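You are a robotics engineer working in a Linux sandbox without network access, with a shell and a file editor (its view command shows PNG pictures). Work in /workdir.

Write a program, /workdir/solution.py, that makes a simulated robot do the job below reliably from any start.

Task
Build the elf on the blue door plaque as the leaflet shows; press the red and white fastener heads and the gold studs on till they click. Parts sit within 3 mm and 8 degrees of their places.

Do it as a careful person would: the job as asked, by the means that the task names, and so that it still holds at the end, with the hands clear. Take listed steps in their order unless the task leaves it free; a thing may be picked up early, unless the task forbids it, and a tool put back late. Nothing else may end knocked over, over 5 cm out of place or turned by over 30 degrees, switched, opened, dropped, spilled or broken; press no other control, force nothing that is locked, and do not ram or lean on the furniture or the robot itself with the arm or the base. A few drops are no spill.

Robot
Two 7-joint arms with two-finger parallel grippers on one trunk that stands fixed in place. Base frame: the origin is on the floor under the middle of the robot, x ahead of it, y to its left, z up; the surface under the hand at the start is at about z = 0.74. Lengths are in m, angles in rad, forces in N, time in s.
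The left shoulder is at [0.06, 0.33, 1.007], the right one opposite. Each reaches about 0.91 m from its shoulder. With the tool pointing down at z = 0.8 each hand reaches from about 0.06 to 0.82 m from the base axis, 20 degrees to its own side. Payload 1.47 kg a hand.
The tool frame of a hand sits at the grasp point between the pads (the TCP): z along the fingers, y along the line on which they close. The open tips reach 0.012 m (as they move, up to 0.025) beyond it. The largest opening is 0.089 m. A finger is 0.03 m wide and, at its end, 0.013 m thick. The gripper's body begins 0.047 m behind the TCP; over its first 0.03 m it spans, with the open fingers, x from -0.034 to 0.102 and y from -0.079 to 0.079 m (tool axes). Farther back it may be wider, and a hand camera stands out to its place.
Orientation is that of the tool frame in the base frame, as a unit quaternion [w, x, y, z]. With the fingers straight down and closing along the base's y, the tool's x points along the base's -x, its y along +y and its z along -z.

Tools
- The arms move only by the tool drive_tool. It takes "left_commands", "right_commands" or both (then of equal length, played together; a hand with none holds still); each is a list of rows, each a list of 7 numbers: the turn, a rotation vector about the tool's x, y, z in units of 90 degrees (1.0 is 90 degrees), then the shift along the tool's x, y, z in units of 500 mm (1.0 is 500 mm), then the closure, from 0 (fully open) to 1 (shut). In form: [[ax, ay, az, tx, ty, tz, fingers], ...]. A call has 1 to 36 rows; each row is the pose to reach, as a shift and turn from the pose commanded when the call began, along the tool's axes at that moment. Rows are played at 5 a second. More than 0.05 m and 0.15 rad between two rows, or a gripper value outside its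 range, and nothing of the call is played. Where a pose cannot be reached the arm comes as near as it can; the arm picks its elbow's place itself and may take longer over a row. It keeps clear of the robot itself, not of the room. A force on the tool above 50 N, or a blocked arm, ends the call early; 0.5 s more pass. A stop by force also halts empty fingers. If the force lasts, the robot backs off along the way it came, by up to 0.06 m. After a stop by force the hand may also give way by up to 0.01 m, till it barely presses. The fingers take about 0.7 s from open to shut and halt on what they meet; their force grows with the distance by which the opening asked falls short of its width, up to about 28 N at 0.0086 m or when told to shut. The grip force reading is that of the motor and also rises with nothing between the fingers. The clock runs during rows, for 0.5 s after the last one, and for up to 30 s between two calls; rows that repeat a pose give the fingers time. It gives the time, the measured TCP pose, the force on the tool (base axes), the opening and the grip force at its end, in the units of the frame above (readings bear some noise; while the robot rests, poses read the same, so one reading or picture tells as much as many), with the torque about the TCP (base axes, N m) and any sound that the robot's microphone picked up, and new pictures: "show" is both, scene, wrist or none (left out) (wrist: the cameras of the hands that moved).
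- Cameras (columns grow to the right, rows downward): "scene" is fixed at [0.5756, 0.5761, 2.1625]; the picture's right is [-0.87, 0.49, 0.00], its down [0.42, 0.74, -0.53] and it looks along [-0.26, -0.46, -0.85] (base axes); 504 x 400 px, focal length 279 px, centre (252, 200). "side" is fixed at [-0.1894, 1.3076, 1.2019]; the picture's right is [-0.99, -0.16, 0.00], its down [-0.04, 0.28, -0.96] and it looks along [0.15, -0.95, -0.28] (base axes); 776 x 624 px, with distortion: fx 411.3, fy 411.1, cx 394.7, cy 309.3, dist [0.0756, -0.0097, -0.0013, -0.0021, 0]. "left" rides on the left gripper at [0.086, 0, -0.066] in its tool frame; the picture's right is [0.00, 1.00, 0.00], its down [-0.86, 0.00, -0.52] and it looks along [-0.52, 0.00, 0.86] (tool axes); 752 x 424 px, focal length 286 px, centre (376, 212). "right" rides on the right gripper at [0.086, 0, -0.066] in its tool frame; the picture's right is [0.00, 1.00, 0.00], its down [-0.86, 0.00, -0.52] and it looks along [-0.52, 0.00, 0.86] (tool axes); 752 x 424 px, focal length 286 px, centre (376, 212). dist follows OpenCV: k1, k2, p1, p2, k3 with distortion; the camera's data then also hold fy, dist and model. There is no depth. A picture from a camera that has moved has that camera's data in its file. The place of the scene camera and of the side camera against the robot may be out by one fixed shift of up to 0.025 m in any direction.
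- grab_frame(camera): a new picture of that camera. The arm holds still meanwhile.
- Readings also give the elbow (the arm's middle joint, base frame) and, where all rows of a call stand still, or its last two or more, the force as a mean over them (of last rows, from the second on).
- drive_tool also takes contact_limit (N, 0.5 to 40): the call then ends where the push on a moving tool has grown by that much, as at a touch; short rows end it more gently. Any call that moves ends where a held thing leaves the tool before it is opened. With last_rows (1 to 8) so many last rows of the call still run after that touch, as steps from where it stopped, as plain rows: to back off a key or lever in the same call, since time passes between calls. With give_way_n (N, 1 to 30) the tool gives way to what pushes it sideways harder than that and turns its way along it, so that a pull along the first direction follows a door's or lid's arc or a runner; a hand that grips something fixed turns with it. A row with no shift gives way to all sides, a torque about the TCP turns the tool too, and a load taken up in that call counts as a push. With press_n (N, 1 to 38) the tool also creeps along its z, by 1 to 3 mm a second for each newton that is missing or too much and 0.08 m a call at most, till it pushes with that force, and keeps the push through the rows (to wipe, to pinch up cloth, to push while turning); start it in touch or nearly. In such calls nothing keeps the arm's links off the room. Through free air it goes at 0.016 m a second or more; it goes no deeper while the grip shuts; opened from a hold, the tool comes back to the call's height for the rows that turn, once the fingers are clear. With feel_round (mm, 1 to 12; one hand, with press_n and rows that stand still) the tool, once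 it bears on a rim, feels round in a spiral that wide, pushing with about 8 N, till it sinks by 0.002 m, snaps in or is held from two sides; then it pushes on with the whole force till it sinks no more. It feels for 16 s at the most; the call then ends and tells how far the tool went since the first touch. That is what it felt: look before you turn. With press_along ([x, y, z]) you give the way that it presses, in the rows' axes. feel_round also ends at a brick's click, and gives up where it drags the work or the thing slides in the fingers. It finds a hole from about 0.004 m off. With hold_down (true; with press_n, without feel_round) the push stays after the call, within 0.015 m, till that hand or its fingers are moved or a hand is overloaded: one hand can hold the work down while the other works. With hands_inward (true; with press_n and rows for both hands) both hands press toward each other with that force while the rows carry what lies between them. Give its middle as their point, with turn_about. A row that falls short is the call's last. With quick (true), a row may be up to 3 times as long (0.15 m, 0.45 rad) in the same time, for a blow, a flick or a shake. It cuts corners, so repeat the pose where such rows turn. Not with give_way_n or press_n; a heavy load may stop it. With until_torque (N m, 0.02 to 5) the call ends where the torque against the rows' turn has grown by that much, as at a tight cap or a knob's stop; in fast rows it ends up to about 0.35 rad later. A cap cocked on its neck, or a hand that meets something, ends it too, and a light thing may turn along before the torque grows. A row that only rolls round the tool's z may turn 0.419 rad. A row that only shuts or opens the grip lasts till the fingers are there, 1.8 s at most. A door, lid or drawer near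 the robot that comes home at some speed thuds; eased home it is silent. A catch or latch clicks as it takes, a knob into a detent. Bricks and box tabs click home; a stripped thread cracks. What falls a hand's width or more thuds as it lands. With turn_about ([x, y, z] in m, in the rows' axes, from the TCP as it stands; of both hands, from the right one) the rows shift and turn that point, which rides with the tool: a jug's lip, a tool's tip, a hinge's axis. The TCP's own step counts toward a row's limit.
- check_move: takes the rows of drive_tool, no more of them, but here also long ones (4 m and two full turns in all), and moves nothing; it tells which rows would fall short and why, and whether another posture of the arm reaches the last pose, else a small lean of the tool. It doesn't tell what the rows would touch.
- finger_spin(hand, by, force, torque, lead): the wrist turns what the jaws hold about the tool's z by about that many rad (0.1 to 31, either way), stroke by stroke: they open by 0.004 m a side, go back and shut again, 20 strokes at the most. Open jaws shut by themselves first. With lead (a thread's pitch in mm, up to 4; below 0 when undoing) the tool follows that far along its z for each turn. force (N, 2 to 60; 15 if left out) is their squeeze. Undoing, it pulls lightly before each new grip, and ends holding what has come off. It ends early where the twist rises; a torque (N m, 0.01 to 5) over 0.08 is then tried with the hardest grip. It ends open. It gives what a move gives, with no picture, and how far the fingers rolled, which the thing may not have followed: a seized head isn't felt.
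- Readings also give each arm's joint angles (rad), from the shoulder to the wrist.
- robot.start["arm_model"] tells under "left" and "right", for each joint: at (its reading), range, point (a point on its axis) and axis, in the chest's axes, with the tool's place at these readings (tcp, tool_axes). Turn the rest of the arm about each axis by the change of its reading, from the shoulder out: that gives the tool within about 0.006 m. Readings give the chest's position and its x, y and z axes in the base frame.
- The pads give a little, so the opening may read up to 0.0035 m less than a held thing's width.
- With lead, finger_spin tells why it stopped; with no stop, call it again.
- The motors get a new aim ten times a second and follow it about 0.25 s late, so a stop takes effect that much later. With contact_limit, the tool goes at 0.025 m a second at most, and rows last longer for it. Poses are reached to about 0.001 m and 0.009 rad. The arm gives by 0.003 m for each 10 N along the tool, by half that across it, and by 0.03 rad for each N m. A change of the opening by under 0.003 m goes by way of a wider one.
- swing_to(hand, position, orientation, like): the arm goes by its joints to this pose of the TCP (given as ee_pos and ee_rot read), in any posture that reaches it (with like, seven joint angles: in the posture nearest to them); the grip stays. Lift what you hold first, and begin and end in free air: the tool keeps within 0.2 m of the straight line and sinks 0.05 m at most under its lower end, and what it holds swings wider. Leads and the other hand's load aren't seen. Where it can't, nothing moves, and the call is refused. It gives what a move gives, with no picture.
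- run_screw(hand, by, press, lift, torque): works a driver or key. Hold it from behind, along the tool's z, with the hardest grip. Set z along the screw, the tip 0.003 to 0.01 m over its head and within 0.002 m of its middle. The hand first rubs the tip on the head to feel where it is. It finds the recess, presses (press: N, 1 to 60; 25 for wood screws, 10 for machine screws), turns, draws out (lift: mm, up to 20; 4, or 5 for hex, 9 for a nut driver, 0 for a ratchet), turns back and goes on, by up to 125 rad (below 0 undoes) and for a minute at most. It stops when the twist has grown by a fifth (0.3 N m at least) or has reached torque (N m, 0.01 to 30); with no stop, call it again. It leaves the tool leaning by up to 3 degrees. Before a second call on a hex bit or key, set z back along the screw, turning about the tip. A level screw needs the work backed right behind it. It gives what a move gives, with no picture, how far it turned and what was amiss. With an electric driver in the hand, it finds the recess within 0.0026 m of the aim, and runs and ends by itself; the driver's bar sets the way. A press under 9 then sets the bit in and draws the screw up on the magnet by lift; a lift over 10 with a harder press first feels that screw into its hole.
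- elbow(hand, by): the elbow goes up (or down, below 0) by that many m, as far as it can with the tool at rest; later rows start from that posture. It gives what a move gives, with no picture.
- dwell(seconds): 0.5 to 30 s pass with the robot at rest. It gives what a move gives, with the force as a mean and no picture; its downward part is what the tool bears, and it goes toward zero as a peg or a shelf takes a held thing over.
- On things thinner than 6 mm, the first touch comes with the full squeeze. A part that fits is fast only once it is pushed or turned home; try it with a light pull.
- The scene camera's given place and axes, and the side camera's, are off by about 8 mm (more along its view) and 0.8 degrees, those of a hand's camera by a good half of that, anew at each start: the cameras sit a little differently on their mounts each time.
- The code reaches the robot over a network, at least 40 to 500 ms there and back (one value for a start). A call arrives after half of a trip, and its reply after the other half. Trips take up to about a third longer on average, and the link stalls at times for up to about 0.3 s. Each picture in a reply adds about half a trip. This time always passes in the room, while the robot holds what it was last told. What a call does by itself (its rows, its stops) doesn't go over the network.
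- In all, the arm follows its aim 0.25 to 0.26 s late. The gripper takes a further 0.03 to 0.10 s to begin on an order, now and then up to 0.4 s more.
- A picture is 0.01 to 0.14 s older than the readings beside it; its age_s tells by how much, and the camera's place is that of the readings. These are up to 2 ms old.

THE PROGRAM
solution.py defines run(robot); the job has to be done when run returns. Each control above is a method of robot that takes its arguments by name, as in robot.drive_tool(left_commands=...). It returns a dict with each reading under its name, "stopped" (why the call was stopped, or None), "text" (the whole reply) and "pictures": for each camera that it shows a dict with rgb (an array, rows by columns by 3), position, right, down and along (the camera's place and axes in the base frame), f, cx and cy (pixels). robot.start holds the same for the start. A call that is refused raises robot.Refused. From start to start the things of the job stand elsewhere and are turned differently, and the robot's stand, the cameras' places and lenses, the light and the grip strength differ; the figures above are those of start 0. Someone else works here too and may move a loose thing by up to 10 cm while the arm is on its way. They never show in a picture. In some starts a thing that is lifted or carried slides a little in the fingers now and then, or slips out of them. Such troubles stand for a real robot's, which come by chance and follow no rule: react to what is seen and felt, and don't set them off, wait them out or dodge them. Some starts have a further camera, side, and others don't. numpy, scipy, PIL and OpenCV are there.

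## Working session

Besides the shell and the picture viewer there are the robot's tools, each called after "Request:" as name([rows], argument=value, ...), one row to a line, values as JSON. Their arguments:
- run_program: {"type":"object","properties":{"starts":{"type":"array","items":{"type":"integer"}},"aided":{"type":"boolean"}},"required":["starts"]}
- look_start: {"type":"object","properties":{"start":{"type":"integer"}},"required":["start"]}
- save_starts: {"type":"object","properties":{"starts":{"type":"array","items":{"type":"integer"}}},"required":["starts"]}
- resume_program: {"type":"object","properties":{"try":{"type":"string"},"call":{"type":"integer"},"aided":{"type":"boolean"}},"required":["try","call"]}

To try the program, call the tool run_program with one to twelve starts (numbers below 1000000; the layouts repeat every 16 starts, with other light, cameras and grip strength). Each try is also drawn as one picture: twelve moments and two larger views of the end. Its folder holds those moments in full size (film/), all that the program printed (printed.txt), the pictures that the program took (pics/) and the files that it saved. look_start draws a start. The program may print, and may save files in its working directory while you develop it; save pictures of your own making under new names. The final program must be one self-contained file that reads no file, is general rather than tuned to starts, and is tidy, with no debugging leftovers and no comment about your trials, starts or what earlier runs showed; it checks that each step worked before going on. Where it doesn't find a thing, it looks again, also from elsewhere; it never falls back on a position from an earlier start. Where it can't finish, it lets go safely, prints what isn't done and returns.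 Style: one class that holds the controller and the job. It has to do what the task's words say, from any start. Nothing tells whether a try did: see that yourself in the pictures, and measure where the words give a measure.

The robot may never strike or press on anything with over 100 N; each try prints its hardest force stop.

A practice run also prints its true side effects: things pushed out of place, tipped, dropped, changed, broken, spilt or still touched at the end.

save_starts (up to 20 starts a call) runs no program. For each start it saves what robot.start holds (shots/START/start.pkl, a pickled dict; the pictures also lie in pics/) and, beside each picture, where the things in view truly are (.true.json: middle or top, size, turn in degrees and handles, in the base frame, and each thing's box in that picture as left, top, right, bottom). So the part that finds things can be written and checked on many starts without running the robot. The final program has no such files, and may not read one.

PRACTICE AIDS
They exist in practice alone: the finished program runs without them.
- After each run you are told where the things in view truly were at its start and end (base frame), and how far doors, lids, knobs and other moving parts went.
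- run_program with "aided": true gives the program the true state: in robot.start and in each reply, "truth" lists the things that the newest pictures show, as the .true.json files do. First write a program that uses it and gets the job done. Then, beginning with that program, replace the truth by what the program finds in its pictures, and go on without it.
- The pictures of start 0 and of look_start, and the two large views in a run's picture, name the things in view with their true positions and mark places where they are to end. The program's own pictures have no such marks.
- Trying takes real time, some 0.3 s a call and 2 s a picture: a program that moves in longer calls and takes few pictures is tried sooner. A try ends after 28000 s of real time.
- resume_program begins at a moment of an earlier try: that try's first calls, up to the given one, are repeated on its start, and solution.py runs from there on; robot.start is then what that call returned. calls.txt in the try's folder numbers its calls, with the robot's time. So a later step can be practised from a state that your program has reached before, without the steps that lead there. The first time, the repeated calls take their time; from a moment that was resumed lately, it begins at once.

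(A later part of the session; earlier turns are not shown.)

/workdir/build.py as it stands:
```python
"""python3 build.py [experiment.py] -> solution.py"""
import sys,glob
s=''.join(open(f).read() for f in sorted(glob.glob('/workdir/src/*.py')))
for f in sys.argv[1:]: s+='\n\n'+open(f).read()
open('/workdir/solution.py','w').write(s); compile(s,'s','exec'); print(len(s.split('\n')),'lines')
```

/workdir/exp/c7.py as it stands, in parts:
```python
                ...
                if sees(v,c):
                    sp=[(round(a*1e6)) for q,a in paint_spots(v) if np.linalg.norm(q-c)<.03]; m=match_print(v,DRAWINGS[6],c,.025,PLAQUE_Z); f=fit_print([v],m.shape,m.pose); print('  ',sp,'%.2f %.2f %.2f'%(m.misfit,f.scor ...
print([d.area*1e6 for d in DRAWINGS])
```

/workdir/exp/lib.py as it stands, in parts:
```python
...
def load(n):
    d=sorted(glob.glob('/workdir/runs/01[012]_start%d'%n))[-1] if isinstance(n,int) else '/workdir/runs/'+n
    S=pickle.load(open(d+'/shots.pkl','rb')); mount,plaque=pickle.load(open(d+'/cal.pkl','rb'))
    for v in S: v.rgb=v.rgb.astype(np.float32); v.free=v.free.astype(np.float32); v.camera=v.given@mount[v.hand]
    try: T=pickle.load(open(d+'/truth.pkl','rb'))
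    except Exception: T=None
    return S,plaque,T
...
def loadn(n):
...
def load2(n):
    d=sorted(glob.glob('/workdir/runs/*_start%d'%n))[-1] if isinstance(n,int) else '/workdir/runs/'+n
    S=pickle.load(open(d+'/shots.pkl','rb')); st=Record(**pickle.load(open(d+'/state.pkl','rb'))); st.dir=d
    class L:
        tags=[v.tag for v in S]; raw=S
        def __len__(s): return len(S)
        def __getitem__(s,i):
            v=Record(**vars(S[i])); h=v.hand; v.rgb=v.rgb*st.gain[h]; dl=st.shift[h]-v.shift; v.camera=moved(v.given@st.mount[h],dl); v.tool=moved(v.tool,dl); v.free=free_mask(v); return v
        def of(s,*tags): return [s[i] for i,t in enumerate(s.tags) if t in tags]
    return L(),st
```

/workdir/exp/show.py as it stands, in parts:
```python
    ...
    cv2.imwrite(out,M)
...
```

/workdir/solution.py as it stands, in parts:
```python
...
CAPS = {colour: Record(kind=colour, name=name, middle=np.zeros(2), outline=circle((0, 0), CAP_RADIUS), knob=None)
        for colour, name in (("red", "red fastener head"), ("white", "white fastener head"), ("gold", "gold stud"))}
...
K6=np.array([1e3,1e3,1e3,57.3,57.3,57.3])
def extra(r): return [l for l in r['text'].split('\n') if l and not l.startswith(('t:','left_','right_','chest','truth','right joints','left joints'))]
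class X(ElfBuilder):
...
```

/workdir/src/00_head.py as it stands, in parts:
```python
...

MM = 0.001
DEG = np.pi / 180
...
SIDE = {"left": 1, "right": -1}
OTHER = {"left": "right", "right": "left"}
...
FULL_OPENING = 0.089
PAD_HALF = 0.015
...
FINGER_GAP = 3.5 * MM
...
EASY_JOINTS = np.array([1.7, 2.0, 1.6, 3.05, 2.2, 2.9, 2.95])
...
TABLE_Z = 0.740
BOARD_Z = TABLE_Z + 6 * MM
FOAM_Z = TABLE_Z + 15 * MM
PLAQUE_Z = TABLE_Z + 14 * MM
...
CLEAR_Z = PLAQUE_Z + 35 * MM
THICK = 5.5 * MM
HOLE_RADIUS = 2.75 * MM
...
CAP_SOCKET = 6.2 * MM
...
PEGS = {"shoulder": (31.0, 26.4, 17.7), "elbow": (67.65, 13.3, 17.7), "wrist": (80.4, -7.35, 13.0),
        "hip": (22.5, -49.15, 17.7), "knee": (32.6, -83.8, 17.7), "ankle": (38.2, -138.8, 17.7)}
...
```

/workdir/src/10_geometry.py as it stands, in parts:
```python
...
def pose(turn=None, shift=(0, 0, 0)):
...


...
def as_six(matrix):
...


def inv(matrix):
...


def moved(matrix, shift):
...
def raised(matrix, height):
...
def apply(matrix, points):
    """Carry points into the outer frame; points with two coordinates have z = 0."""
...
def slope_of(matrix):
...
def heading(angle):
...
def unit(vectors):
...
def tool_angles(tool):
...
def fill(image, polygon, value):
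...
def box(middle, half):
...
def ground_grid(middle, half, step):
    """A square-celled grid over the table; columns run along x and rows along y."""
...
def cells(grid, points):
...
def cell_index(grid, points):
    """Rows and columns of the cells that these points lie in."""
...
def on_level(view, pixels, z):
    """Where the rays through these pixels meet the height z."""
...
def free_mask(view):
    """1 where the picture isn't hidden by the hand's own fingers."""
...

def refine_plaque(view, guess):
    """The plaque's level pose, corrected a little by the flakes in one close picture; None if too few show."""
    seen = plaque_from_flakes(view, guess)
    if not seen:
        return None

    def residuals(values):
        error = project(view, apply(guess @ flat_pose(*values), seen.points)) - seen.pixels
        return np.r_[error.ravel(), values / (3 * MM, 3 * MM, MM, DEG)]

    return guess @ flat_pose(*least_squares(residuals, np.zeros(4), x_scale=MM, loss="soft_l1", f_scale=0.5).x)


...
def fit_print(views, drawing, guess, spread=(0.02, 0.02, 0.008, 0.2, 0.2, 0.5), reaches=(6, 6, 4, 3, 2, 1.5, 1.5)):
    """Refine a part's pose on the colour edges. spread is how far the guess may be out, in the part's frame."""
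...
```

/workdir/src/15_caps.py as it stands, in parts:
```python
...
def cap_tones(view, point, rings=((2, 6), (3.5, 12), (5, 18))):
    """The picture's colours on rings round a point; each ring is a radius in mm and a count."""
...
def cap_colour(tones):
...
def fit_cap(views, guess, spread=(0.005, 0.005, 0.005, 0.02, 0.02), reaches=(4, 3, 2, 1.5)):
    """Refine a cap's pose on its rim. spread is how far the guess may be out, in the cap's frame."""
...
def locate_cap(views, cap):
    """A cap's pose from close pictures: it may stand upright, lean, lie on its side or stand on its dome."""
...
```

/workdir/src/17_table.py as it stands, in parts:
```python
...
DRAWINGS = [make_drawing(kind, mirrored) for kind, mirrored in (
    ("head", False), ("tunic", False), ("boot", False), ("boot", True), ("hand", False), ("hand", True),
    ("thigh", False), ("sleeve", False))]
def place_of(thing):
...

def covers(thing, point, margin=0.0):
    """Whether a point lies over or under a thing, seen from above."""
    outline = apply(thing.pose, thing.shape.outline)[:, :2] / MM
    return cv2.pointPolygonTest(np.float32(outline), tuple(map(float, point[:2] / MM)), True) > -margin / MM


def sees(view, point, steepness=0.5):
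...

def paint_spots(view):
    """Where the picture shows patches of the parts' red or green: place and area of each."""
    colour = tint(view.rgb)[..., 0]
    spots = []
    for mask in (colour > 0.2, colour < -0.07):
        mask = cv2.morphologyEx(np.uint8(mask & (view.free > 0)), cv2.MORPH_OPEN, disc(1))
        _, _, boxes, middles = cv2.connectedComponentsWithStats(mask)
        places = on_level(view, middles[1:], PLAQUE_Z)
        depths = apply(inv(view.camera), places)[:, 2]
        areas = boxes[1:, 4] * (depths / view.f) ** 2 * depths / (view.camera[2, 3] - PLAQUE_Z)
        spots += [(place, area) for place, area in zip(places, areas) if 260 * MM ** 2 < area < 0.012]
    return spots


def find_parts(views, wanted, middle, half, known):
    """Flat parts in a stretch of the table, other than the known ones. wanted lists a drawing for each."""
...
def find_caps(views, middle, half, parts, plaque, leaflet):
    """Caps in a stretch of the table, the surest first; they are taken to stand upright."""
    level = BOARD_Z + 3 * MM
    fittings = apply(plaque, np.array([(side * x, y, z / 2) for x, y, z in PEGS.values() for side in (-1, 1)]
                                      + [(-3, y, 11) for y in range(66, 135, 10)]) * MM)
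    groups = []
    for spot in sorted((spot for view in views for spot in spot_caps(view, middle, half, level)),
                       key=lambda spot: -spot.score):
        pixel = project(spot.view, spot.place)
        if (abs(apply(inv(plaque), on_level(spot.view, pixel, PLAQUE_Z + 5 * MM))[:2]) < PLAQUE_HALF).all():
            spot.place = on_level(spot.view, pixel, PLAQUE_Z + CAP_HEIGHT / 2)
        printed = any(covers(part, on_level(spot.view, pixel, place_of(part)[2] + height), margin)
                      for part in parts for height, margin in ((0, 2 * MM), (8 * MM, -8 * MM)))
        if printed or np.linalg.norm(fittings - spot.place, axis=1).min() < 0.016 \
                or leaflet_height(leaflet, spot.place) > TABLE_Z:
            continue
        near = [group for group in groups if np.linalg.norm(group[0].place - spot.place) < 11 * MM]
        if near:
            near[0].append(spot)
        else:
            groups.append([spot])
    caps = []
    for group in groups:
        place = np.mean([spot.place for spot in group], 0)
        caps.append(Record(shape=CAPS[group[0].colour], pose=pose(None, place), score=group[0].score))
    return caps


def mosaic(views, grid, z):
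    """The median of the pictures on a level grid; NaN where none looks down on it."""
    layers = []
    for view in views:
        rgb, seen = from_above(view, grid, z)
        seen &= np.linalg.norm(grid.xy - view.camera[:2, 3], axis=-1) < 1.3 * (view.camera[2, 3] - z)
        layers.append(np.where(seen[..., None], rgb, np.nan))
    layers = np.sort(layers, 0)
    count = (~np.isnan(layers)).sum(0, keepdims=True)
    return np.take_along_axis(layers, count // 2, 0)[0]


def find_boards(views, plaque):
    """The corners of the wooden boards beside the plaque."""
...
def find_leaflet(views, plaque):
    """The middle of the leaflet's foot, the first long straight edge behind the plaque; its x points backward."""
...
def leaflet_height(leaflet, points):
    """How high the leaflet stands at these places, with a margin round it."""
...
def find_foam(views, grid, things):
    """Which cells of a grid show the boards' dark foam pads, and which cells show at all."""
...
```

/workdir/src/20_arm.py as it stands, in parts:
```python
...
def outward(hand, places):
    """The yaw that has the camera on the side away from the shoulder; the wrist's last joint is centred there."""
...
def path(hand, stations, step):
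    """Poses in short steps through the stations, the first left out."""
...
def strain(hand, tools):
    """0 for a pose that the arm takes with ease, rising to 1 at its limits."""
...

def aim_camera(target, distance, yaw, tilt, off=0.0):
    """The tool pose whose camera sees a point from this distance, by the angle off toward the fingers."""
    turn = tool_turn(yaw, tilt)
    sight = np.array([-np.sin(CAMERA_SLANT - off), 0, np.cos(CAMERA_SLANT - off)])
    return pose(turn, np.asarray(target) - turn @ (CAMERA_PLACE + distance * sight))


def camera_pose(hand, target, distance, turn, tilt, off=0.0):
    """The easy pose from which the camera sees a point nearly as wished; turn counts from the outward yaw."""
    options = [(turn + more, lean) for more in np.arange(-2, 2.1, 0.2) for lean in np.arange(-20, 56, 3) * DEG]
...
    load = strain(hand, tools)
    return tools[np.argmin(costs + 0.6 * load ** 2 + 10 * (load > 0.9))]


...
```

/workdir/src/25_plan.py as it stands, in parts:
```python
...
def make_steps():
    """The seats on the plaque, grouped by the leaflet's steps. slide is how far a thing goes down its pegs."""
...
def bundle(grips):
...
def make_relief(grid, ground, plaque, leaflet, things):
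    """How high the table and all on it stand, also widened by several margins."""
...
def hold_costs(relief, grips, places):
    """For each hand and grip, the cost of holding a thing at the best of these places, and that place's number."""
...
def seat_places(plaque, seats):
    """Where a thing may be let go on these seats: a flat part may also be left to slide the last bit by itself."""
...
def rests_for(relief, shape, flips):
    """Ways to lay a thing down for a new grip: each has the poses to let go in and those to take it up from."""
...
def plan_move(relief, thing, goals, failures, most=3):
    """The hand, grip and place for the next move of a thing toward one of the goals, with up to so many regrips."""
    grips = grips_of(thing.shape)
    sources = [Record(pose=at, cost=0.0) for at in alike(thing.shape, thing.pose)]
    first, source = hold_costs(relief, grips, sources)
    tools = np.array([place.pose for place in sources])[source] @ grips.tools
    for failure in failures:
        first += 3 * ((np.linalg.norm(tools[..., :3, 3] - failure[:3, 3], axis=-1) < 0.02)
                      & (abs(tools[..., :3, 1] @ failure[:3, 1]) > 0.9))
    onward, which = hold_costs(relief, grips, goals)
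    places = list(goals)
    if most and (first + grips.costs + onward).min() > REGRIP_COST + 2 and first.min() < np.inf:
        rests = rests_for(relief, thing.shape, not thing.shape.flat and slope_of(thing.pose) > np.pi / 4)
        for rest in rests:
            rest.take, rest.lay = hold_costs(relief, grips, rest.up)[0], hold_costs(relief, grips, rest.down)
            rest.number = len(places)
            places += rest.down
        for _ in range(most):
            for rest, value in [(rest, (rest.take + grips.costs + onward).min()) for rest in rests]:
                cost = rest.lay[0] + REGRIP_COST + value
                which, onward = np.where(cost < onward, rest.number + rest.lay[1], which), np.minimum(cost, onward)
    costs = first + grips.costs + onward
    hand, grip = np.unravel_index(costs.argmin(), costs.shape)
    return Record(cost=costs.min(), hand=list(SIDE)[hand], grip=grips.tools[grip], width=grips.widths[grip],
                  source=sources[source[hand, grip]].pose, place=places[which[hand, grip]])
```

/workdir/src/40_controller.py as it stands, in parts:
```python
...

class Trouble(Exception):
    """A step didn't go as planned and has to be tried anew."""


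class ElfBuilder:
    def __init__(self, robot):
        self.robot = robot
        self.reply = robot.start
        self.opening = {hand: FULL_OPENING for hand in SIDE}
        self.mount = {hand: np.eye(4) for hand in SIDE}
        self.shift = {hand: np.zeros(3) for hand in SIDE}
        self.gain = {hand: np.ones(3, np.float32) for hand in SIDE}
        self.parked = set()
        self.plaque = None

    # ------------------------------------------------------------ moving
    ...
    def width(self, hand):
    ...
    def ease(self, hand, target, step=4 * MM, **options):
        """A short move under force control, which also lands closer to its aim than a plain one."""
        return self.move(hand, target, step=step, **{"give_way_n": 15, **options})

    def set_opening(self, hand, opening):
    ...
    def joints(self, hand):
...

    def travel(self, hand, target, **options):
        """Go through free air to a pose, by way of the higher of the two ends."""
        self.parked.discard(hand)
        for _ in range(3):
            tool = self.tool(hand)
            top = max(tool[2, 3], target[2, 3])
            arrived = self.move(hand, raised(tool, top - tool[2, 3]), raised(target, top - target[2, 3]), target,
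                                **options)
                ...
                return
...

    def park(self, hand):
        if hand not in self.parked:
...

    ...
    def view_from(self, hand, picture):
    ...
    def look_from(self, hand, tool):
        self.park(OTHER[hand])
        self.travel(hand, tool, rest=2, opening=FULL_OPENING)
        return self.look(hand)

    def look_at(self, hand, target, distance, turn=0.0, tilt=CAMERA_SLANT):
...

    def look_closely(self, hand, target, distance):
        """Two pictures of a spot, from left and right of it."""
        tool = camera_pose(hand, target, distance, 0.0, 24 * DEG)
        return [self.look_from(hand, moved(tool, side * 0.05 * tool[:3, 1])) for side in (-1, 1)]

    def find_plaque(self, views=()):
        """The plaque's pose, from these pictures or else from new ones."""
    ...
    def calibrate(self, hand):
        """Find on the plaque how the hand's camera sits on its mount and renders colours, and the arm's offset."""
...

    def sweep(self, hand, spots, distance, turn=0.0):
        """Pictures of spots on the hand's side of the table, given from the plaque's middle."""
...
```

View /workdir/v/a.png

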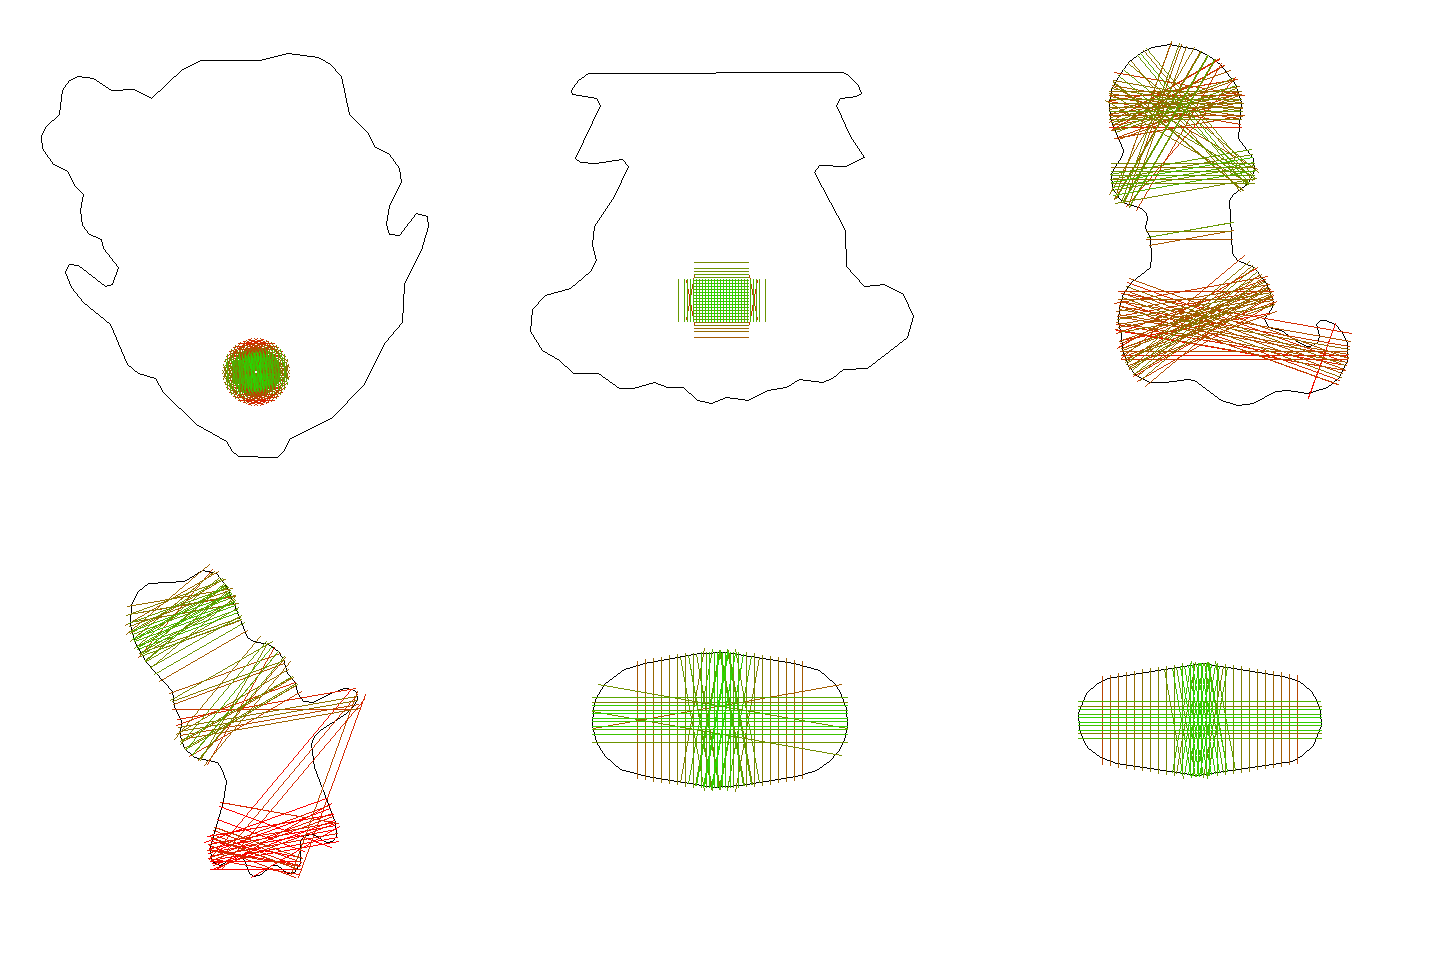

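```bash
cd /workdir && python3 - <<'E'
def sub(f,a,b,n=1):
    s=open(f).read(); assert s.count(a)>=1,(f,a); open(f,'w').write(s.replace(a,b) if n==0 else s.replace(a,b,n))
A='src/20_arm.py'; K='src/40_controller.py'
sub(A,'''def aim_camera(''','''def clear_of_table(tool, load=None):
    """The pose raised as far as needed for the fingers and their load to pass over all that lies on the table."""
    lowest = apply(tool, [(x, y, 0.025) for x, y in box((0, 0), (PAD_HALF, 0.02))])[:, 2].min()
    if load:
        lowest = min(lowest, apply(tool @ load.pose, load.shape.bottom)[:, 2].min())
    return raised(tool, max(CLEAR_Z - lowest, 0))


def route(hand, start, end, load, leaflet):
    """Poses through free air, bowed toward the shoulder where the straight way is out of reach or meets the leaflet."""
    direct = path(hand, (start, end), 0.045)
    halfway = direct[(len(direct) - 1) // 2]
    inward = np.r_[heading(outward(hand, halfway[:3, 3])), 0]
    ways = []
    for pull in (0, 0.04, 0.08, 0.14, 0.2) if len(direct) > 2 else (0,):
        stations = (start, moved(halfway, pull * inward), end) if pull else (start, end)
        tools = np.array([clear_of_table(tool, load) for tool in path(hand, stations, 0.04)])
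        trouble = 10 * max(strain(hand, tools).max() - max(strain(hand, np.array([start, end])).max(), 0.85), 0)
        if leaflet is not None:
            points = np.array([apply(tool, GRIPPER_SKIN) for tool in tools])
            trouble += 500 * max((leaflet_height(leaflet, points) + 0.01 - points[..., 2]).max(), 0)
        ways.append((trouble + 3 * pull, list(tools)))
    return min(ways, key=lambda way: way[0])[1]


def nearer_hand(place):
    return "left" if place[1] > 0 else "right"


def aim_camera(''')
sub(A,'''    tools = np.array([aim_camera(target, distance, outward(hand, target) + yaw, lean, off) for yaw, lean in options])
    costs = [0.25 * abs(yaw - turn) + 1.2 * abs(lean - tilt) for yaw, lean in options]
''','''    aimed = np.array([aim_camera(target, distance, outward(hand, target) + yaw, lean, off) for yaw, lean in options])
    tools = np.array([clear_of_table(tool) for tool in aimed])
    costs = [0.25 * abs(yaw - turn) + 1.2 * abs(lean - tilt) for yaw, lean in options] + 10 * (tools - aimed)[:, 2, 3]
''')
sub(K,'''class Trouble(Exception):
    """A step didn't go as planned and has to be tried anew."""


class ElfBuilder:
''','''class ElfBuilder:
    """Drives both arms and builds the elf. A step that goes wrong raises RuntimeError and is then tried anew."""

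''')
sub(K,"Trouble(","RuntimeError(",0)
sub(K,'''        self.plaque = None
''','''        self.plaque = self.leaflet = self.grid = self.ground = None
        self.steps = make_steps()
        self.loose = []
        self.load = None
        self.failures = []
        self.last_place = None
        self.searches = 0
''')
s=open(K).read(); i=s.index('    def travel('); j=s.index('    def park(')
s=s[:i]+'''    def rise(self, hand):
        """Go straight up till the hand and its load are clear of all that lies on the table."""
        tool = self.tool(hand)
        clear = clear_of_table(tool, self.load_of(hand))
        if clear[2, 3] - tool[2, 3] > 2 * MM:
            self.move(hand, clear, step=0.015, rest=0)

    def travel(self, hand, target, opening=None):
        """Go through free air to a pose, or to just above it if it is too low to be reached that way."""
        self.parked.discard(hand)
        self.rise(hand)
        for attempt in range(3):
            self.check_load(hand)
            poses = route(hand, self.tool(hand), target, self.load_of(hand), self.leaflet)
            arrived = self.drive(hand, poses + poses[-1:] * 2, opening)
            self.check_load(hand)
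            if self.reply["stopped"]:
                raise RuntimeError(self.reply["stopped"])
            if arrived and (attempt or (abs(self.joints(hand)) < EASY_JOINTS).all()):
                return
            self.raise_elbow(hand)
        raise RuntimeError(f"the {hand} arm doesn't get to its place")

'''+s[j:]
s=s.replace("self.travel(hand, tool, rest=2, opening=FULL_OPENING)","self.travel(hand, tool, FULL_OPENING)")
s=s.replace('''    def look_closely(self, hand, target, distance):
        """Two pictures of a spot, from left and right of it."""
        tool = camera_pose(hand, target, distance, 0.0, 24 * DEG)
''','''    def look_closely(self, hand, target, distance, turn=0.0):
        """Two pictures of a spot, from left and right of it."""
        tool = camera_pose(hand, target, distance, turn, 18 * DEG, 6 * DEG)
''')
i=s.index('    def sweep('); s=s[:i].rstrip()+'\n'
open(K,'w').write(s)
sub('src/00_head.py',"THICK = 5.5","SURVEY_SPOTS = ((0.12, 0.22), (0.12, 0.44), (-0.11, 0.44), (-0.11, 0.22))\nTABLE_HALF = np.array([0.3, 0.56])\nTHICK = 5.5")
sub('src/00_head.py',"FINGER_SURVEY" if 0 else "MM = 0.001","MM = 0.001")
sub('src/17_table.py','''def paint_spots(view):''','''def confirm(views, thing):
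    """A known thing as these pictures show it, or None if it isn't there."""
    views = [view for view in views if sees(view, place_of(thing))]
    if not views:
        return None
    if thing.shape.flat:
        fit = fit_print(views, thing.shape, thing.pose)
        return fit if fit.score > 0.65 and fit.visible > 0.4 else None
    fit = locate_cap(views, thing)
    colours = [cap_colour(cap_tones(view, place_of(fit))) for view in views]
    return fit if fit.score > 0.33 and thing.shape.kind in colours else None


def paint_spots(view):''')
E
grep -n "THICK = " src/00_head.py
cat > src/45_job.py <<'E'

    # ------------------------------------------------------------ keeping track of the things

    def open_seats(self):
        return [seat for seat in chain(*self.steps) if not seat.done]

    def seated(self):
        return [Record(shape=seat.shape, pose=self.plaque @ seat.pose) for seat in chain(*self.steps) if seat.done]

    def relief(self, without=None):
        things = self.seated() + [thing for thing in self.loose if thing is not without]
        return make_relief(self.grid, self.ground, self.plaque, self.leaflet, things)

    def survey(self):
        """Set up both hands' cameras and map the table."""
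        views = [self.view_from(hand, self.robot.start["pictures"][hand]) for hand in SIDE]
        for hand in SIDE:
            self.raise_elbow(hand)
        self.plaque, views = self.find_plaque(views), []
        for hand in SIDE:
            views += self.calibrate(hand)
            views += [self.look_at(hand, self.plaque[:3, 3] + (x, SIDE[hand] * y, 0), 0.28) for x, y in SURVEY_SPOTS]
        self.last_place = self.plaque[:3, 3]
        self.leaflet = find_leaflet(views, self.plaque)
        self.grid = ground_grid(self.last_place + (0.09, 0, 0), (0.42, 0.72), MM)
        self.ground = np.full(self.grid.shape, TABLE_Z, np.float32)
        for board in find_boards(views, self.plaque):
            fill(self.ground, cells(self.grid, board), BOARD_Z)
        self.update(views, self.last_place + (0.03, 0, 0), TABLE_HALF)

    def update(self, views, middle, half):
        """Take what these pictures show for all that lies loose in a stretch of the table."""
        def within(thing):
            place = place_of(thing)
            return (abs(place - middle)[:2] < half).all() and any(sees(view, place) for view in views)

        fixed = self.seated() + [thing for thing in self.loose if thing.shape.flat and not within(thing)]
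        parts = [fit for thing in self.loose if thing.shape.flat and within(thing) and (fit := confirm(views, thing))]
        wanted = [seat.shape for seat in self.open_seats() if seat.shape.flat]
        for part in parts:
            wanted = without_one(wanted, part.shape)
        parts += find_parts(views, wanted, middle, half, fixed + parts)
        caps = find_caps(views, middle, half + 0.012, fixed + parts, self.plaque, self.leaflet)
        self.loose = [thing for thing in self.loose if not within(thing)
                      and (thing.shape.flat or all(distance(thing, cap) > 0.011 for cap in caps))] + parts + caps
        patch = ground_grid(self.grid.xy[cell_index(self.grid, middle)], half, MM)
        foam, shown = find_foam(views, patch, fixed + parts + caps)
        index = cell_index(self.grid, patch.xy[shown])
        self.ground[index] = np.where(self.ground[index] > TABLE_Z + MM, np.where(foam[shown], FOAM_Z, BOARD_Z), TABLE_Z)

    def candidates(self, seats):
        """The loose things that could go on these seats; of each shape only the surest, as many as are needed."""
        things = sorted(self.loose, key=lambda thing: -thing.score)
        return [thing for number, thing in enumerate(things) if sum(other.shape is thing.shape for other in things[:number])
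                < sum(seat.shape is thing.shape for seat in seats)]

    def look_round(self, place, turn=0.0):
        self.update(self.look_closely(nearer_hand(place), place, 0.24, turn), place, 0.13)

    def search(self, seats):
        """Look over the table, each time from other sides, till something for these seats turns up."""
        turn = (0.0, 0.8, -0.8)[self.searches % 3]
        self.searches += 1
        spots = [self.plaque[:3, 3] + (x, y, 0) for x in (-0.11, 0.11) for y in (-0.42, -0.21, 0, 0.21, 0.42)]
        for spot in [self.last_place] + sorted(spots, key=lambda spot: np.linalg.norm(spot - self.last_place)):
            self.look_round(spot, turn)
            if self.candidates(seats):
                return
        raise RuntimeError(f"no {seats[0].shape.name} is to be seen")

    def inspect(self, hand, thing):
        """Look closely at a loose thing and at what lies round it."""
        self.last_place = place_of(thing)
        views = self.look_closely(hand, self.last_place, 0.21 if thing.shape.flat and thing.shape.knob else 0.16)
        self.update(views, self.last_place, 0.1)
        near = [other for other in self.loose if other.shape is thing.shape and distance(other, thing) < 0.02]
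        found = confirm(views, min(near, key=lambda other: distance(other, thing)) if near else thing)
        if not found:
            self.loose = [other for other in self.loose if not any(other is ghost for ghost in near)]
            raise RuntimeError(f"the {thing.shape.name} isn't where it was")
        found.views = views
        self.loose = [other for other in self.loose if distance(other, found) > 8 * MM] + [found]
        return found

    # ------------------------------------------------------------ handling one thing

    def load_of(self, hand):
        return self.load if self.load and self.load.hand == hand else None

    def check_load(self, hand):
        load = self.load_of(hand)
        if load and self.width(hand) < 0.5 * load.width:
            self.load, self.last_place = None, np.r_[self.tool(hand)[:2, 3], PLAQUE_Z]
            raise RuntimeError(f"the {load.shape.name} slipped out of the fingers")

    def tool_for(self, at):
        """The tool's pose that brings the load to this pose."""
        return at @ inv(self.load.pose)

    def pick_up(self, thing, move):
        hand, shape = move.hand, thing.shape
        self.park(OTHER[hand])
        self.travel(hand, raised(move.source @ move.grip, 0.055), move.width + 2 * FINGER_GAP)
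        source = last_check(self.look(hand), thing, move.source)
        if source is None:
            raise RuntimeError(f"the {shape.name} has moved")
        target = source @ move.grip
        up = unit((0, 0, 1) - target[:3, 1] * target[2, 1])
        self.failures.append(target)
        if self.ease(hand, moved(target, 0.012 * up), step=0.01, contact_limit=4, rest=0):
            self.ease(hand, target, step=2.5 * MM, contact_limit=3)
        if self.tool(hand)[2, 3] - target[2, 3] > 1.6 * MM:
            raise RuntimeError(f"the fingers don't get down beside the {shape.name}")
        self.set_opening(hand, 0)
        if abs(self.width(hand) - move.width) > (4 if shape.flat else 1.5) * MM:
            self.set_opening(hand, max(self.width(hand), move.width) + 2 * FINGER_GAP)
            raise RuntimeError(f"the fingers have no proper hold of the {shape.name}")
        held = inv(self.tool(hand)) @ source
        held[1, 3] = inv(move.grip)[1, 3]
        self.load = Record(hand=hand, shape=shape, pose=held, width=self.width(hand), source=source)
        self.loose = [other for other in self.loose if other is not thing]
        self.move(hand, moved(self.tool(hand), 0.012 * up), step=4 * MM, rest=0)
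        self.rise(hand)
        self.check_load(hand)
        self.failures.pop()

    def let_go(self):
        hand, self.load = self.load.hand, None
        self.set_opening(hand, self.width(hand) + 2 * FINGER_GAP)
        self.rise(hand)

    def lay_down(self, at):
        """Lay the load down loose; gives it as a loose thing."""
        hand, load = self.load.hand, self.load
        self.travel(hand, self.tool_for(at))
        if self.ease(hand, self.tool_for(raised(at, 8 * MM)), step=0.01, contact_limit=4, rest=0):
            self.ease(hand, self.tool_for(at), step=2.5 * MM, contact_limit=3)
        self.check_load(hand)
        self.loose.append(Record(shape=load.shape, pose=self.tool(hand) @ load.pose, score=1.0))
        self.let_go()
        return self.loose[-1]

    def put_on(self, place):
        """Bring the load down the pegs of its seat; a cap is pressed on till it clicks."""
        hand, seat = self.load.hand, place.seat
        for attempt in range(3):
            self.travel(hand, self.tool_for(place.aim))
            view = self.look(hand)
            self.load.pose = inv(view.tool) @ measure_load(view, self.load)
            plaque = refine_plaque(view, self.plaque)
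            aim = place.aim if plaque is None else plaque @ inv(self.plaque) @ place.aim
            lift = place.pose[2, 3] - place.aim[2, 3]
            self.ease(hand, self.tool_for(raised(aim, seat.slide + 2 * MM)), step=5 * MM)
            self.check_load(hand)
            if self.slide_down(aim, lift, seat.slide) if seat.shape.flat else self.press_on(aim, attempt):
                seat.done = True
                self.let_go()
                return
        raise RuntimeError(f"the {seat.name} doesn't go on")

    def height_over(self, aim):
        self.check_load(self.load.hand)
        return (self.tool(self.load.hand) @ self.load.pose)[2, 3] - aim[2, 3]

    def slide_down(self, aim, lift, slide):
        self.ease(self.load.hand, self.tool_for(raised(aim, lift)), step=2 * MM, contact_limit=6, give_way_n=2)
        return self.height_over(aim) < min(lift + 3 * MM, slide - 2 * MM, 6 * MM)

    def press_on(self, aim, attempt):
        hand = self.load.hand
        for limit in (6, 12):
            deeper = raised(self.tool(hand), -self.height_over(aim) - limit * 0.3 * MM - MM)
            self.ease(hand, deeper, step=MM, contact_limit=limit, give_way_n=1)
            if "snap" in self.reply["text"]:
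                return True
            if self.height_over(aim) > CAP_SOCKET - 2 * MM:
                return False
        return False

    def plan(self, thing, seats, most=3):
        goals = seat_places(self.plaque, [seat for seat in seats if seat.shape is thing.shape])
        return plan_move(self.relief(thing), thing, goals, self.failures, most)

    def fit_one(self, seats):
        """Bring the thing that is easiest to take onto one of these seats, with regrips where they are needed."""
        if not self.candidates(seats):
            self.search(seats)
        move, thing = min(((self.plan(thing, seats, 0), thing) for thing in self.candidates(seats)),
                          key=lambda option: option[0].cost)
        hand = move.hand if move.cost < np.inf else nearer_hand(place_of(thing))
        for _ in range(6):
            thing = self.inspect(hand, thing)
            move = self.plan(thing, seats)
            if move.cost == np.inf:
                raise RuntimeError(f"there is no way to take the {thing.shape.name} to its seat")
            self.pick_up(thing, move)
            if move.place.seat:
                return self.put_on(move.place)
            thing, hand = self.lay_down(move.place.pose), move.hand
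        raise RuntimeError(f"the {thing.shape.name} doesn't come to lie as it should")

    def recover(self):
        """After trouble: lay down what is still held, get clear, and look at the place anew."""
        if self.load:
            load, relief = self.load, self.relief()
            places = [place for rest in rests_for(relief, load.shape, False) for place in rest.down]
            costs, which = hold_costs(relief, bundle([(inv(load.pose), load.width, 0)]), places)
            side = list(SIDE).index(load.hand)
            self.lay_down(places[which[side, 0]].pose if costs[side, 0] < np.inf else load.source)
        else:
            for hand in SIDE:
                self.rise(hand)
            self.look_round(self.last_place)

    # ------------------------------------------------------------ the job

    def check_seats(self, seats):
        """See whether the things sit on these seats; those that don't count as open again."""
        middle = apply(self.plaque, np.mean([seat.pose @ (*seat.shape.middle, 0, 1) for seat in seats], 0)[:3])
        views = self.look_closely(nearer_hand(middle), middle, 0.23)
        for seat in seats:
            seat.done = seat.done and sits(views, seat.shape, self.plaque @ seat.pose)
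            if not seat.done:
                print(f"The {seat.name} doesn't sit as it should.")
        if not all(seat.done for seat in seats):
            self.update(views, middle, 0.16)

    def do_step(self, seats):
        """Fill the seats of one of the leaflet's steps. Tells whether all are filled and have been seen to be."""
        troubled = False
        for _ in range(2 * len(seats) + 10):
            try:
                if troubled:
                    self.recover()
                    troubled = False
                if all(seat.done for seat in seats):
                    self.check_seats(seats)
                    if all(seat.done for seat in seats):
                        return True
                self.fit_one([seat for seat in seats if not seat.done])
            except (RuntimeError, self.robot.Refused) as trouble:
                print(f"Trying anew: {trouble}.")
                troubled = True
        return False

    def clear_hands(self):
        if self.load:
            self.lay_down(self.load.source)
        for hand in SIDE:
            self.park(hand)

    def build(self):
        try:
            self.survey()
            for seats in self.steps:
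                if not self.do_step(seats):
                    break
            self.clear_hands()
        except (RuntimeError, self.robot.Refused) as trouble:
            print(f"Giving up: {trouble}.")
        missing = [seat.name for seat in self.open_seats()]
        print(f"Not done: {', '.join(missing)}." if missing else "The elf is built.")
E
cat > src/50_run.py <<'E'


def run(robot):
    ElfBuilder(robot).build()
E
python3 - <<'E'
def sub(f,a,b,n=1):
    s=open(f).read(); assert s.count(a)>=1,(f,a); open(f,'w').write(s.replace(a,b) if n==0 else s.replace(a,b,n))
T='/workdir/src/17_table.py'
sub(T,'''def covers(thing,''','''def distance(first, second):
    return np.linalg.norm((place_of(first) - place_of(second))[:2])


def without_one(shapes, shape):
    number = next((number for number, other in enumerate(shapes) if other is shape), len(shapes))
    return shapes[:number] + shapes[number + 1:]


def covers(thing,''')
sub(T,'''def paint_spots(view):''','''def refit(views, shape, guess, shift, lift, tip, turn):
    """Refine a pose of which it is known how far it may be out: sideways, in height, in slope and in its turn."""
    if shape.flat:
        return fit_print(views, shape, guess, (shift, shift, lift, tip, tip, turn))
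    spread = np.sqrt((guess[:3, :3].T ** 2) @ np.square((shift, shift, lift)))
    return fit_cap(views, guess, (*spread, tip, tip))


def last_check(view, thing, at):
    """A thing's pose with one more picture taken into account; None if that shows it to have moved."""
    now = refit([view], thing.shape, at, 4 * MM, 0.5 * MM, 0.01, 0.1)
    if now.score < (0.5 if thing.shape.flat else 0.2) or np.linalg.norm((now.pose - at)[:3, 3]) > 3 * MM:
        return None
    return refit(thing.views + [view], thing.shape, at, 3 * MM, 2 * MM, 0.04 if thing.shape.flat else 0.002, 0.1).pose


def measure_load(view, load):
    """The pose of the thing in the hand, which may have slid along the pads."""
    expected, fits = view.tool @ load.pose, []
    for slide in np.array((0, -2.5, 2.5, -5, 5, -8, 8)) * MM:
        guess = moved(expected, slide * unit(view.tool[:3, 0] * (1, 1, 0)))
        fits.append(fit_print([view], load.shape, guess, (0.004, 0.004, 0.0015, 0.06, 0.06, 0.2)) if load.shape.flat
                    else fit_cap([view], guess, (0.002, 0.0002, 0.0004, 0.002, 0.02)))
        fits[-1].score -= abs(slide) / 0.06
    best = max(fits, key=lambda fit: fit.score)
    return best.pose if best.score > (0.45 if load.shape.flat else 0.2) else expected


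def sits(views, shape, seat):
    """Whether a thing lies on its seat, level and all the way down."""
    fit = refit(views, shape, seat, 4 * MM, 4 * MM, 0.1 if shape.flat else 0.002, 0.1)
    if not shape.flat:
        colours = [cap_colour(cap_tones(view, seat[:3, 3])) for view in views]
        return fit.score > 0.25 and shape.kind in colours and np.linalg.norm((fit.pose - seat)[:3, 3]) < 3 * MM
    errors = apply(fit.pose, shape.holes) - apply(seat, shape.holes)
    return fit.score > 0.55 and np.linalg.norm(errors, axis=1).max() < 2.5 * MM and slope_of(fit.pose) < 5 * DEG


def paint_spots(view):''')
E
cat > exp/dbg.py <<'E'
import pickle, time, traceback
np.set_printoptions(precision=1,suppress=True,linewidth=200)
K6=np.array([1e3,1e3,1e3,57.3,57.3,57.3])
def extra(r): return [l for l in r['text'].split('\n') if l and not l.startswith(('t:','left_','right_','chest','truth','right joints','left joints'))]
B=[None]
def log(*a): print('[%d|%.0f]'%(len(B[0].shots),B[0].reply['t']),*a,flush=True)
def light(t): return Record(name=t.shape.name,pose=t.pose,score=t.score)
def wrapf(name,after):
    f=globals()[name]
    def g(*a,**k):
        r=f(*a,**k); after(r,*a,**k); return r
    globals()[name]=g
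def note(**k): B[0].notes.append(dict(n=len(B[0].shots),**k))
def d6(a,b): return as_six(inv(a)@b)*K6
def _lc(r,view,thing,at):
    now=refit([view],thing.shape,at,4*MM,.5*MM,.01,.1); note(what='last',name=thing.shape.name,pose=at)
    log(' last %.2f'%now.score,(now.pose-at)[:3,3]*1e3,None if r is None else (r-at)[:3,3]*1e3)
wrapf('last_check',_lc)
def _ml(r,view,load):
    e=view.tool@load.pose; note(what='load',name=load.shape.name,pose=e,fit=r); log(' load %.2f'%refit([view],load.shape,r,1e-5,1e-5,1e-4,1e-4).score,d6(e,r))
wrapf('measure_load',_ml)
wrapf('refine_plaque',lambda r,v,g: log(' plaque',None if r is None else d6(g,r)[[0,1,2,5]]))
def _sits(r,views,shape,seat):
    f=refit(views,shape,seat,4*MM,4*MM,.1 if shape.flat else .002,.1); note(what='sits',name=shape.name,pose=seat); log(' sits',shape.name,bool(r),'%.2f'%f.score,d6(seat,f.pose))
wrapf('sits',_sits)
def _cf(r,views,thing):
    if not thing.shape.flat:
        vs=[v for v in views if sees(v,place_of(thing))]
        if vs: f=locate_cap(vs,thing); note(what='cap',name=thing.shape.name,pose=thing.pose); log(' cap',bool(r),'%.2f %.2f %.2f'%f.scores,place_of(f)*1e3,'%.0f'%(slope_of(f.pose)/DEG))
wrapf('confirm',_cf)
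class X(ElfBuilder):
    def __init__(s,r): super().__init__(r); s.shots=[]; s.notes=[]; s.tag=''; B[0]=s
    def look(s,h):
        r=s.robot.grab_frame(camera=h); v=s.view_from(h,r['pictures'][h]); w=Record(**vars(v)); w.tag=s.tag; w.gain=s.gain[h].copy(); w.shift=s.shift[h].copy(); w.rgb=None; w.free=None; w.truth=r.get('truth'); w.t=s.reply['t']; s.shots.append(w); return v
    def save(s): pickle.dump(s.shots,open('shots.pkl','wb')); pickle.dump(dict(mount=s.mount,shift=s.shift,gain=s.gain,plaque=s.plaque,leaflet=s.leaflet,notes=s.notes),open('state.pkl','wb'))
    def say(s,h,tag='',T=None):
        e='' if T is None else 'err %s'%((s.tool(h)[:3,3]-T[:3,3])*1e3)
        log(tag,e,'w %.1f'%(s.width(h)*1e3),(s.reply['stopped'] or '')[:18],[l[:150] for l in extra(s.reply) if l!=s.reply['stopped']][:3] or '')
    def drive(s,h,poses,opening=None,**o):
        r=super().drive(h,poses,opening,**o)
        if not r or extra(s.reply) or 'give_way_n' in o and o['give_way_n']<10: s.say(h,'  drive %s'%list(o.values()),poses[-1])
        return r
    def raise_elbow(s,h): j=s.joints(h); super().raise_elbow(h); log('SWING',h,j,s.joints(h))
    def survey(s):
        super().survey(); log('survey',as_six(s.plaque)*K6,' '.join('%s%.2f'%(t.shape.name[:3],t.score) for t in s.loose)); note(what='survey',loose=[light(t) for t in s.loose])
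    def inspect(s,h,t):
        s.tag='inspect'; r=super().inspect(h,t)
        if t.shape.flat: log('inspect',t.shape.name,'%.2f'%r.score,place_of(r)*1e3,'slope %.0f'%(slope_of(r.pose)/DEG))
        return r
    def plan(s,t,seats,most=3):
        t0=time.time(); m=super().plan(t,seats,most)
        if most: log('PLAN',t.shape.name,m.hand,'%.1f'%m.cost,'w %.1f'%(m.width*1e3),tool_angles(m.source@m.grip)/DEG,'->',m.place.seat.name if m.place.seat else 'rest %s %.0f'%(m.place.pose[:3,3]*1e3,slope_of(m.place.pose)/DEG),tool_angles(m.place.pose@m.grip)/DEG,'lift %.1f'%((m.place.pose-m.place.aim)[2,3]*1e3) if m.place.seat else '','%.1fs'%(time.time()-t0))
        return m
    def pick_up(s,t,m): s.tag='pick'; super().pick_up(t,m); log(' held w %.1f'%(s.width(m.hand)*1e3),d6(inv(m.grip),s.load.pose)[:3])
    def put_on(s,p): s.tag='hover'; super().put_on(p)
    def look_round(s,p,turn=0.): s.tag='round'; super().look_round(p,turn); log('round',p*1e3,' '.join('%s%.2f'%(t.shape.name[:3],t.score) for t in s.loose))
    def check_seats(s,x): s.tag='check'; super().check_seats(x)
def run(robot):
    b=X(robot)
    try: b.build()
    finally: b.save(); log('cpu %.0f'%time.process_time())
E
cat >> exp/lib.py <<'E'
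def load3(name):
    d=sorted(glob.glob('/workdir/runs/*_start%d'%name))[-1] if isinstance(name,int) else '/workdir/runs/'+name
    S=pickle.load(open(d+'/shots.pkl','rb')); st=Record(**pickle.load(open(d+'/state.pkl','rb'))); st.dir=d
    F=sorted((f for f in glob.glob(d+'/pics/*.png') if '/000_' not in f),key=lambda f:int(f.split('/')[-1].split('_')[0])); assert len(F)==len(S),(len(F),len(S))
    class L:
        tags=[v.tag for v in S]; raw=S
        def __len__(s): return len(S)
        def __getitem__(s,i):
            v=Record(**vars(S[i])); h=v.hand; v.rgb=cv2.imread(F[i])[...,::-1]*st.gain[h]; dl=st.shift[h]-v.shift; v.camera=moved(v.given@st.mount[h],dl); v.tool=moved(v.tool,dl); v.free=free_mask(v); return v
    return L(),st
SH={s.name:s for s in DRAWINGS+list(CAPS.values())}
E
cat > exp/p1.py <<'E'
exec(open('exp/lib.py').read())
R={**pickle.load(open('exp/found16.pkl','rb')),**pickle.load(open('exp/found24.pkl','rb'))}
for n in map(int,sys.argv[1:]):
    S,P,T=loadn(n); p=P['left']; V=list(S); lf=find_leaflet(V,p)
    loose=[Record(shape=SH[k],pose=q,score=1) for k,q in R[n][0]]; t0=time.time()
    loose+=find_caps(V,p[:3,3],TABLE_HALF,loose,p,lf)[:10]
    grid=ground_grid(p[:3,3]+(.09,0,0),(.42,.72),MM); ground=np.full(grid.shape,TABLE_Z,np.float32)
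    for b in R[n][1]: fill(ground,cells(grid,b),BOARD_Z)
    foam,shown=find_foam(V,grid,loose); ground[foam&(ground>TABLE_Z+MM)]=FOAM_Z; out=[]; fixed=[]
    if n==16: cv2.imwrite('v/a.png',np.uint8(np.clip((make_relief(grid,ground,p,lf,loose).widened[0]-TABLE_Z)*8000,0,255)).T[::-1,::-1])
    for seats in make_steps():
        while seats:
            C=[t for t in loose if any(s.shape is t.shape for s in seats)]
            if not C: out.append('MISSING'); break
            t=C[0]; loose=[x for x in loose if x is not t]; t1=time.time()
            m=plan_move(make_relief(grid,ground,p,lf,loose+fixed),t,seat_places(p,[s for s in seats if s.shape is t.shape]),[])
            s=m.place.seat or [s for s in seats if s.shape is t.shape][0]; seats=[x for x in seats if x is not s]; fixed.append(Record(shape=s.shape,pose=p@s.pose))
            out.append('%s %s%.1f%s'%(t.shape.name[:2],m.hand[0],m.cost,'' if m.place.seat else '*(%.0fs)'%(time.time()-t1)))
    print(n,', '.join(out),'%.0fs'%(time.time()-t0))
E
./py exp/p1.py 16 17 22 24
```

```text
25:FINGER_THICK = 0.013
48:THICK = 5.5 * MM
16 th l1.2, th l1.3, sl r0.7, sl l2.9, tu r0.5, bo r1.9, ha l2.3, bo l1.2, ha l2.2, go r1.5, re l1.0, re l0.3, re r1.9, wh r1.6, wh r0.5, re l1.1, wh r1.9, wh linf, go r2.3, he l1.9 31s
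17 th l0.7, th l1.2, sl l0.7, sl l0.7, tu r0.6, ha l1.7, ha r2.7, bo r1.8, bo l2.3, re r1.0, re r1.4, wh r1.5, wh r0.8, re r1.3, wh r1.4, re r1.8, go r1.0, go r0.7, wh linf, he l0.9 22s
22 th l1.5, sl l0.5, th l1.0, sl l1.2, tu r1.9, bo l1.7, ha l2.3, bo r2.0, ha r3.1, re r0.2, re r1.7, go r3.4, re r1.1, go r1.3, re r2.2, wh r0.5, wh l0.2, wh r0.7, wh linf, he l2.1 22sTraceback (most recent call last):
  File "/workdir/exp/p1.py", line 16, in <module>
    m=plan_move(make_relief(grid,ground,p,lf,loose+fixed),t,seat_places(p,[s for s in seats if s.shape is t.shape]),[])
  File "<string>", line 1396, in plan_move
  File "<string>", line 1376, in rests_for
TypeError: can't multiply sequence by non-int of type 'numpy.bool'
```

```bash
cd /workdir && sed -i 's/not thing.shape.flat and slope_of(thing.pose) > np.pi \/ 4)/not thing.shape.flat and bool(slope_of(thing.pose) > np.pi \/ 4))/' src/25_plan.py && sed -i "s/            s=m.place.seat or/            if m.cost==np.inf: print('INF',t.shape.name,(place_of(t)-p[:3,3])*1e3,t.score,[s.name for s in seats if s.shape is t.shape])\n            s=m.place.seat or/" exp/p1.py && ./py exp/p1.py 16 17 24
```

```text
INF white fastener head [ 65.56 -13.56   5.5 ] 0.7230255 ['white fastener head at the right knee']
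16 th l1.2, th l1.3, sl r0.7, sl l2.9, tu r0.5, bo r1.9, ha l2.3, bo l1.2, ha l2.2, go r1.5, re l1.0, re l0.3, re r1.9, wh r1.6, wh r0.5, re l1.1, wh r1.9, wh linf, go r2.3, he l1.9 24s
INF white fastener head [ 64.15 -13.71   5.5 ] 0.68636763 ['white fastener head at the left elbow']
17 th l0.7, th l1.2, sl l0.7, sl l0.7, tu r0.6, ha l1.7, ha r2.7, bo r1.8, bo l2.3, re r1.0, re r1.4, wh r1.5, wh r0.8, re r1.3, wh r1.4, re r1.8, go r1.0, go r0.7, wh linf, he l0.9 20s
24 sl l0.4, sl l0.8, th l0.9, th l5.6*(2s), tu l0.9, bo l3.5, bo r2.6, ha l1.6, ha r3.1, re r3.1, re r3.1, re r4.2, wh l1.3, re r5.0, go l1.3, go l5.2, wh r0.4, wh r1.6, wh l2.7, he l2.8 26s
```

```bash
cd /workdir && python3 - <<'E'
def sub(f,a,b,n=1):
    s=open(f).read(); assert s.count(a)>=1,(f,a); open(f,'w').write(s.replace(a,b) if n==0 else s.replace(a,b,n))
T='src/17_table.py'
sub(T,'''    fittings = apply(plaque, np.array([(side * x, y, z / 2) for x, y, z in PEGS.values() for side in (-1, 1)]
                                      + [(-3, y, 11) for y in range(66, 135, 10)]) * MM)
''','''    fittings = cKDTree(apply(plaque, FITTINGS))
''')
sub(T,'''        if printed or np.linalg.norm(fittings - spot.place, axis=1).min() < 0.016 \\
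                or leaflet_height(leaflet, spot.place) > TABLE_Z:
''','''        sight = [on_level(spot.view, pixel, PLAQUE_Z + height * MM) for height in (5, 11, 17)]
        if printed or fittings.query(sight)[0].min() < 6 * MM or leaflet_height(leaflet, spot.place) > TABLE_Z:
''')
sub('exp/dbg.py',"def log(*a): print('[%d|%.0f]'%(len(B[0].shots),B[0].reply['t']),*a,flush=True)","""LOG=open('log.txt','w'); _print=print
def log(*a): _print('[%d|%.0f]'%(len(B[0].shots),B[0].reply['t']),*a,flush=True,file=LOG)
def print(*a): log('>>>',*a); _print(str(a[0])[:90])""")
E
./py exp/p1.py 18 21 && python3 build.py exp/dbg.py
```

```text
18 th l0.8, sl r0.9, th l2.3, sl l3.5, tu r0.5, bo r3.5, bo r1.9, ha l2.4, ha r2.2, re r0.6, re r2.1, wh r1.2, re r1.6, re r2.8, wh r1.1, wh r1.3, wh l0.8, go r1.4, go l0.1, he l0.5 34s
21 sl l1.4, sl l1.6, th l0.8, th l1.0, tu r0.3, ha l2.2, bo l1.0, bo r2.0, ha l2.3, re r0.3, go r0.5, go r0.3, re l0.3, wh r1.4, re l0.5, re r1.1, wh r1.2, wh r0.7, wh r1.7, he l9.0*(19s) 41s
1904 lines
```

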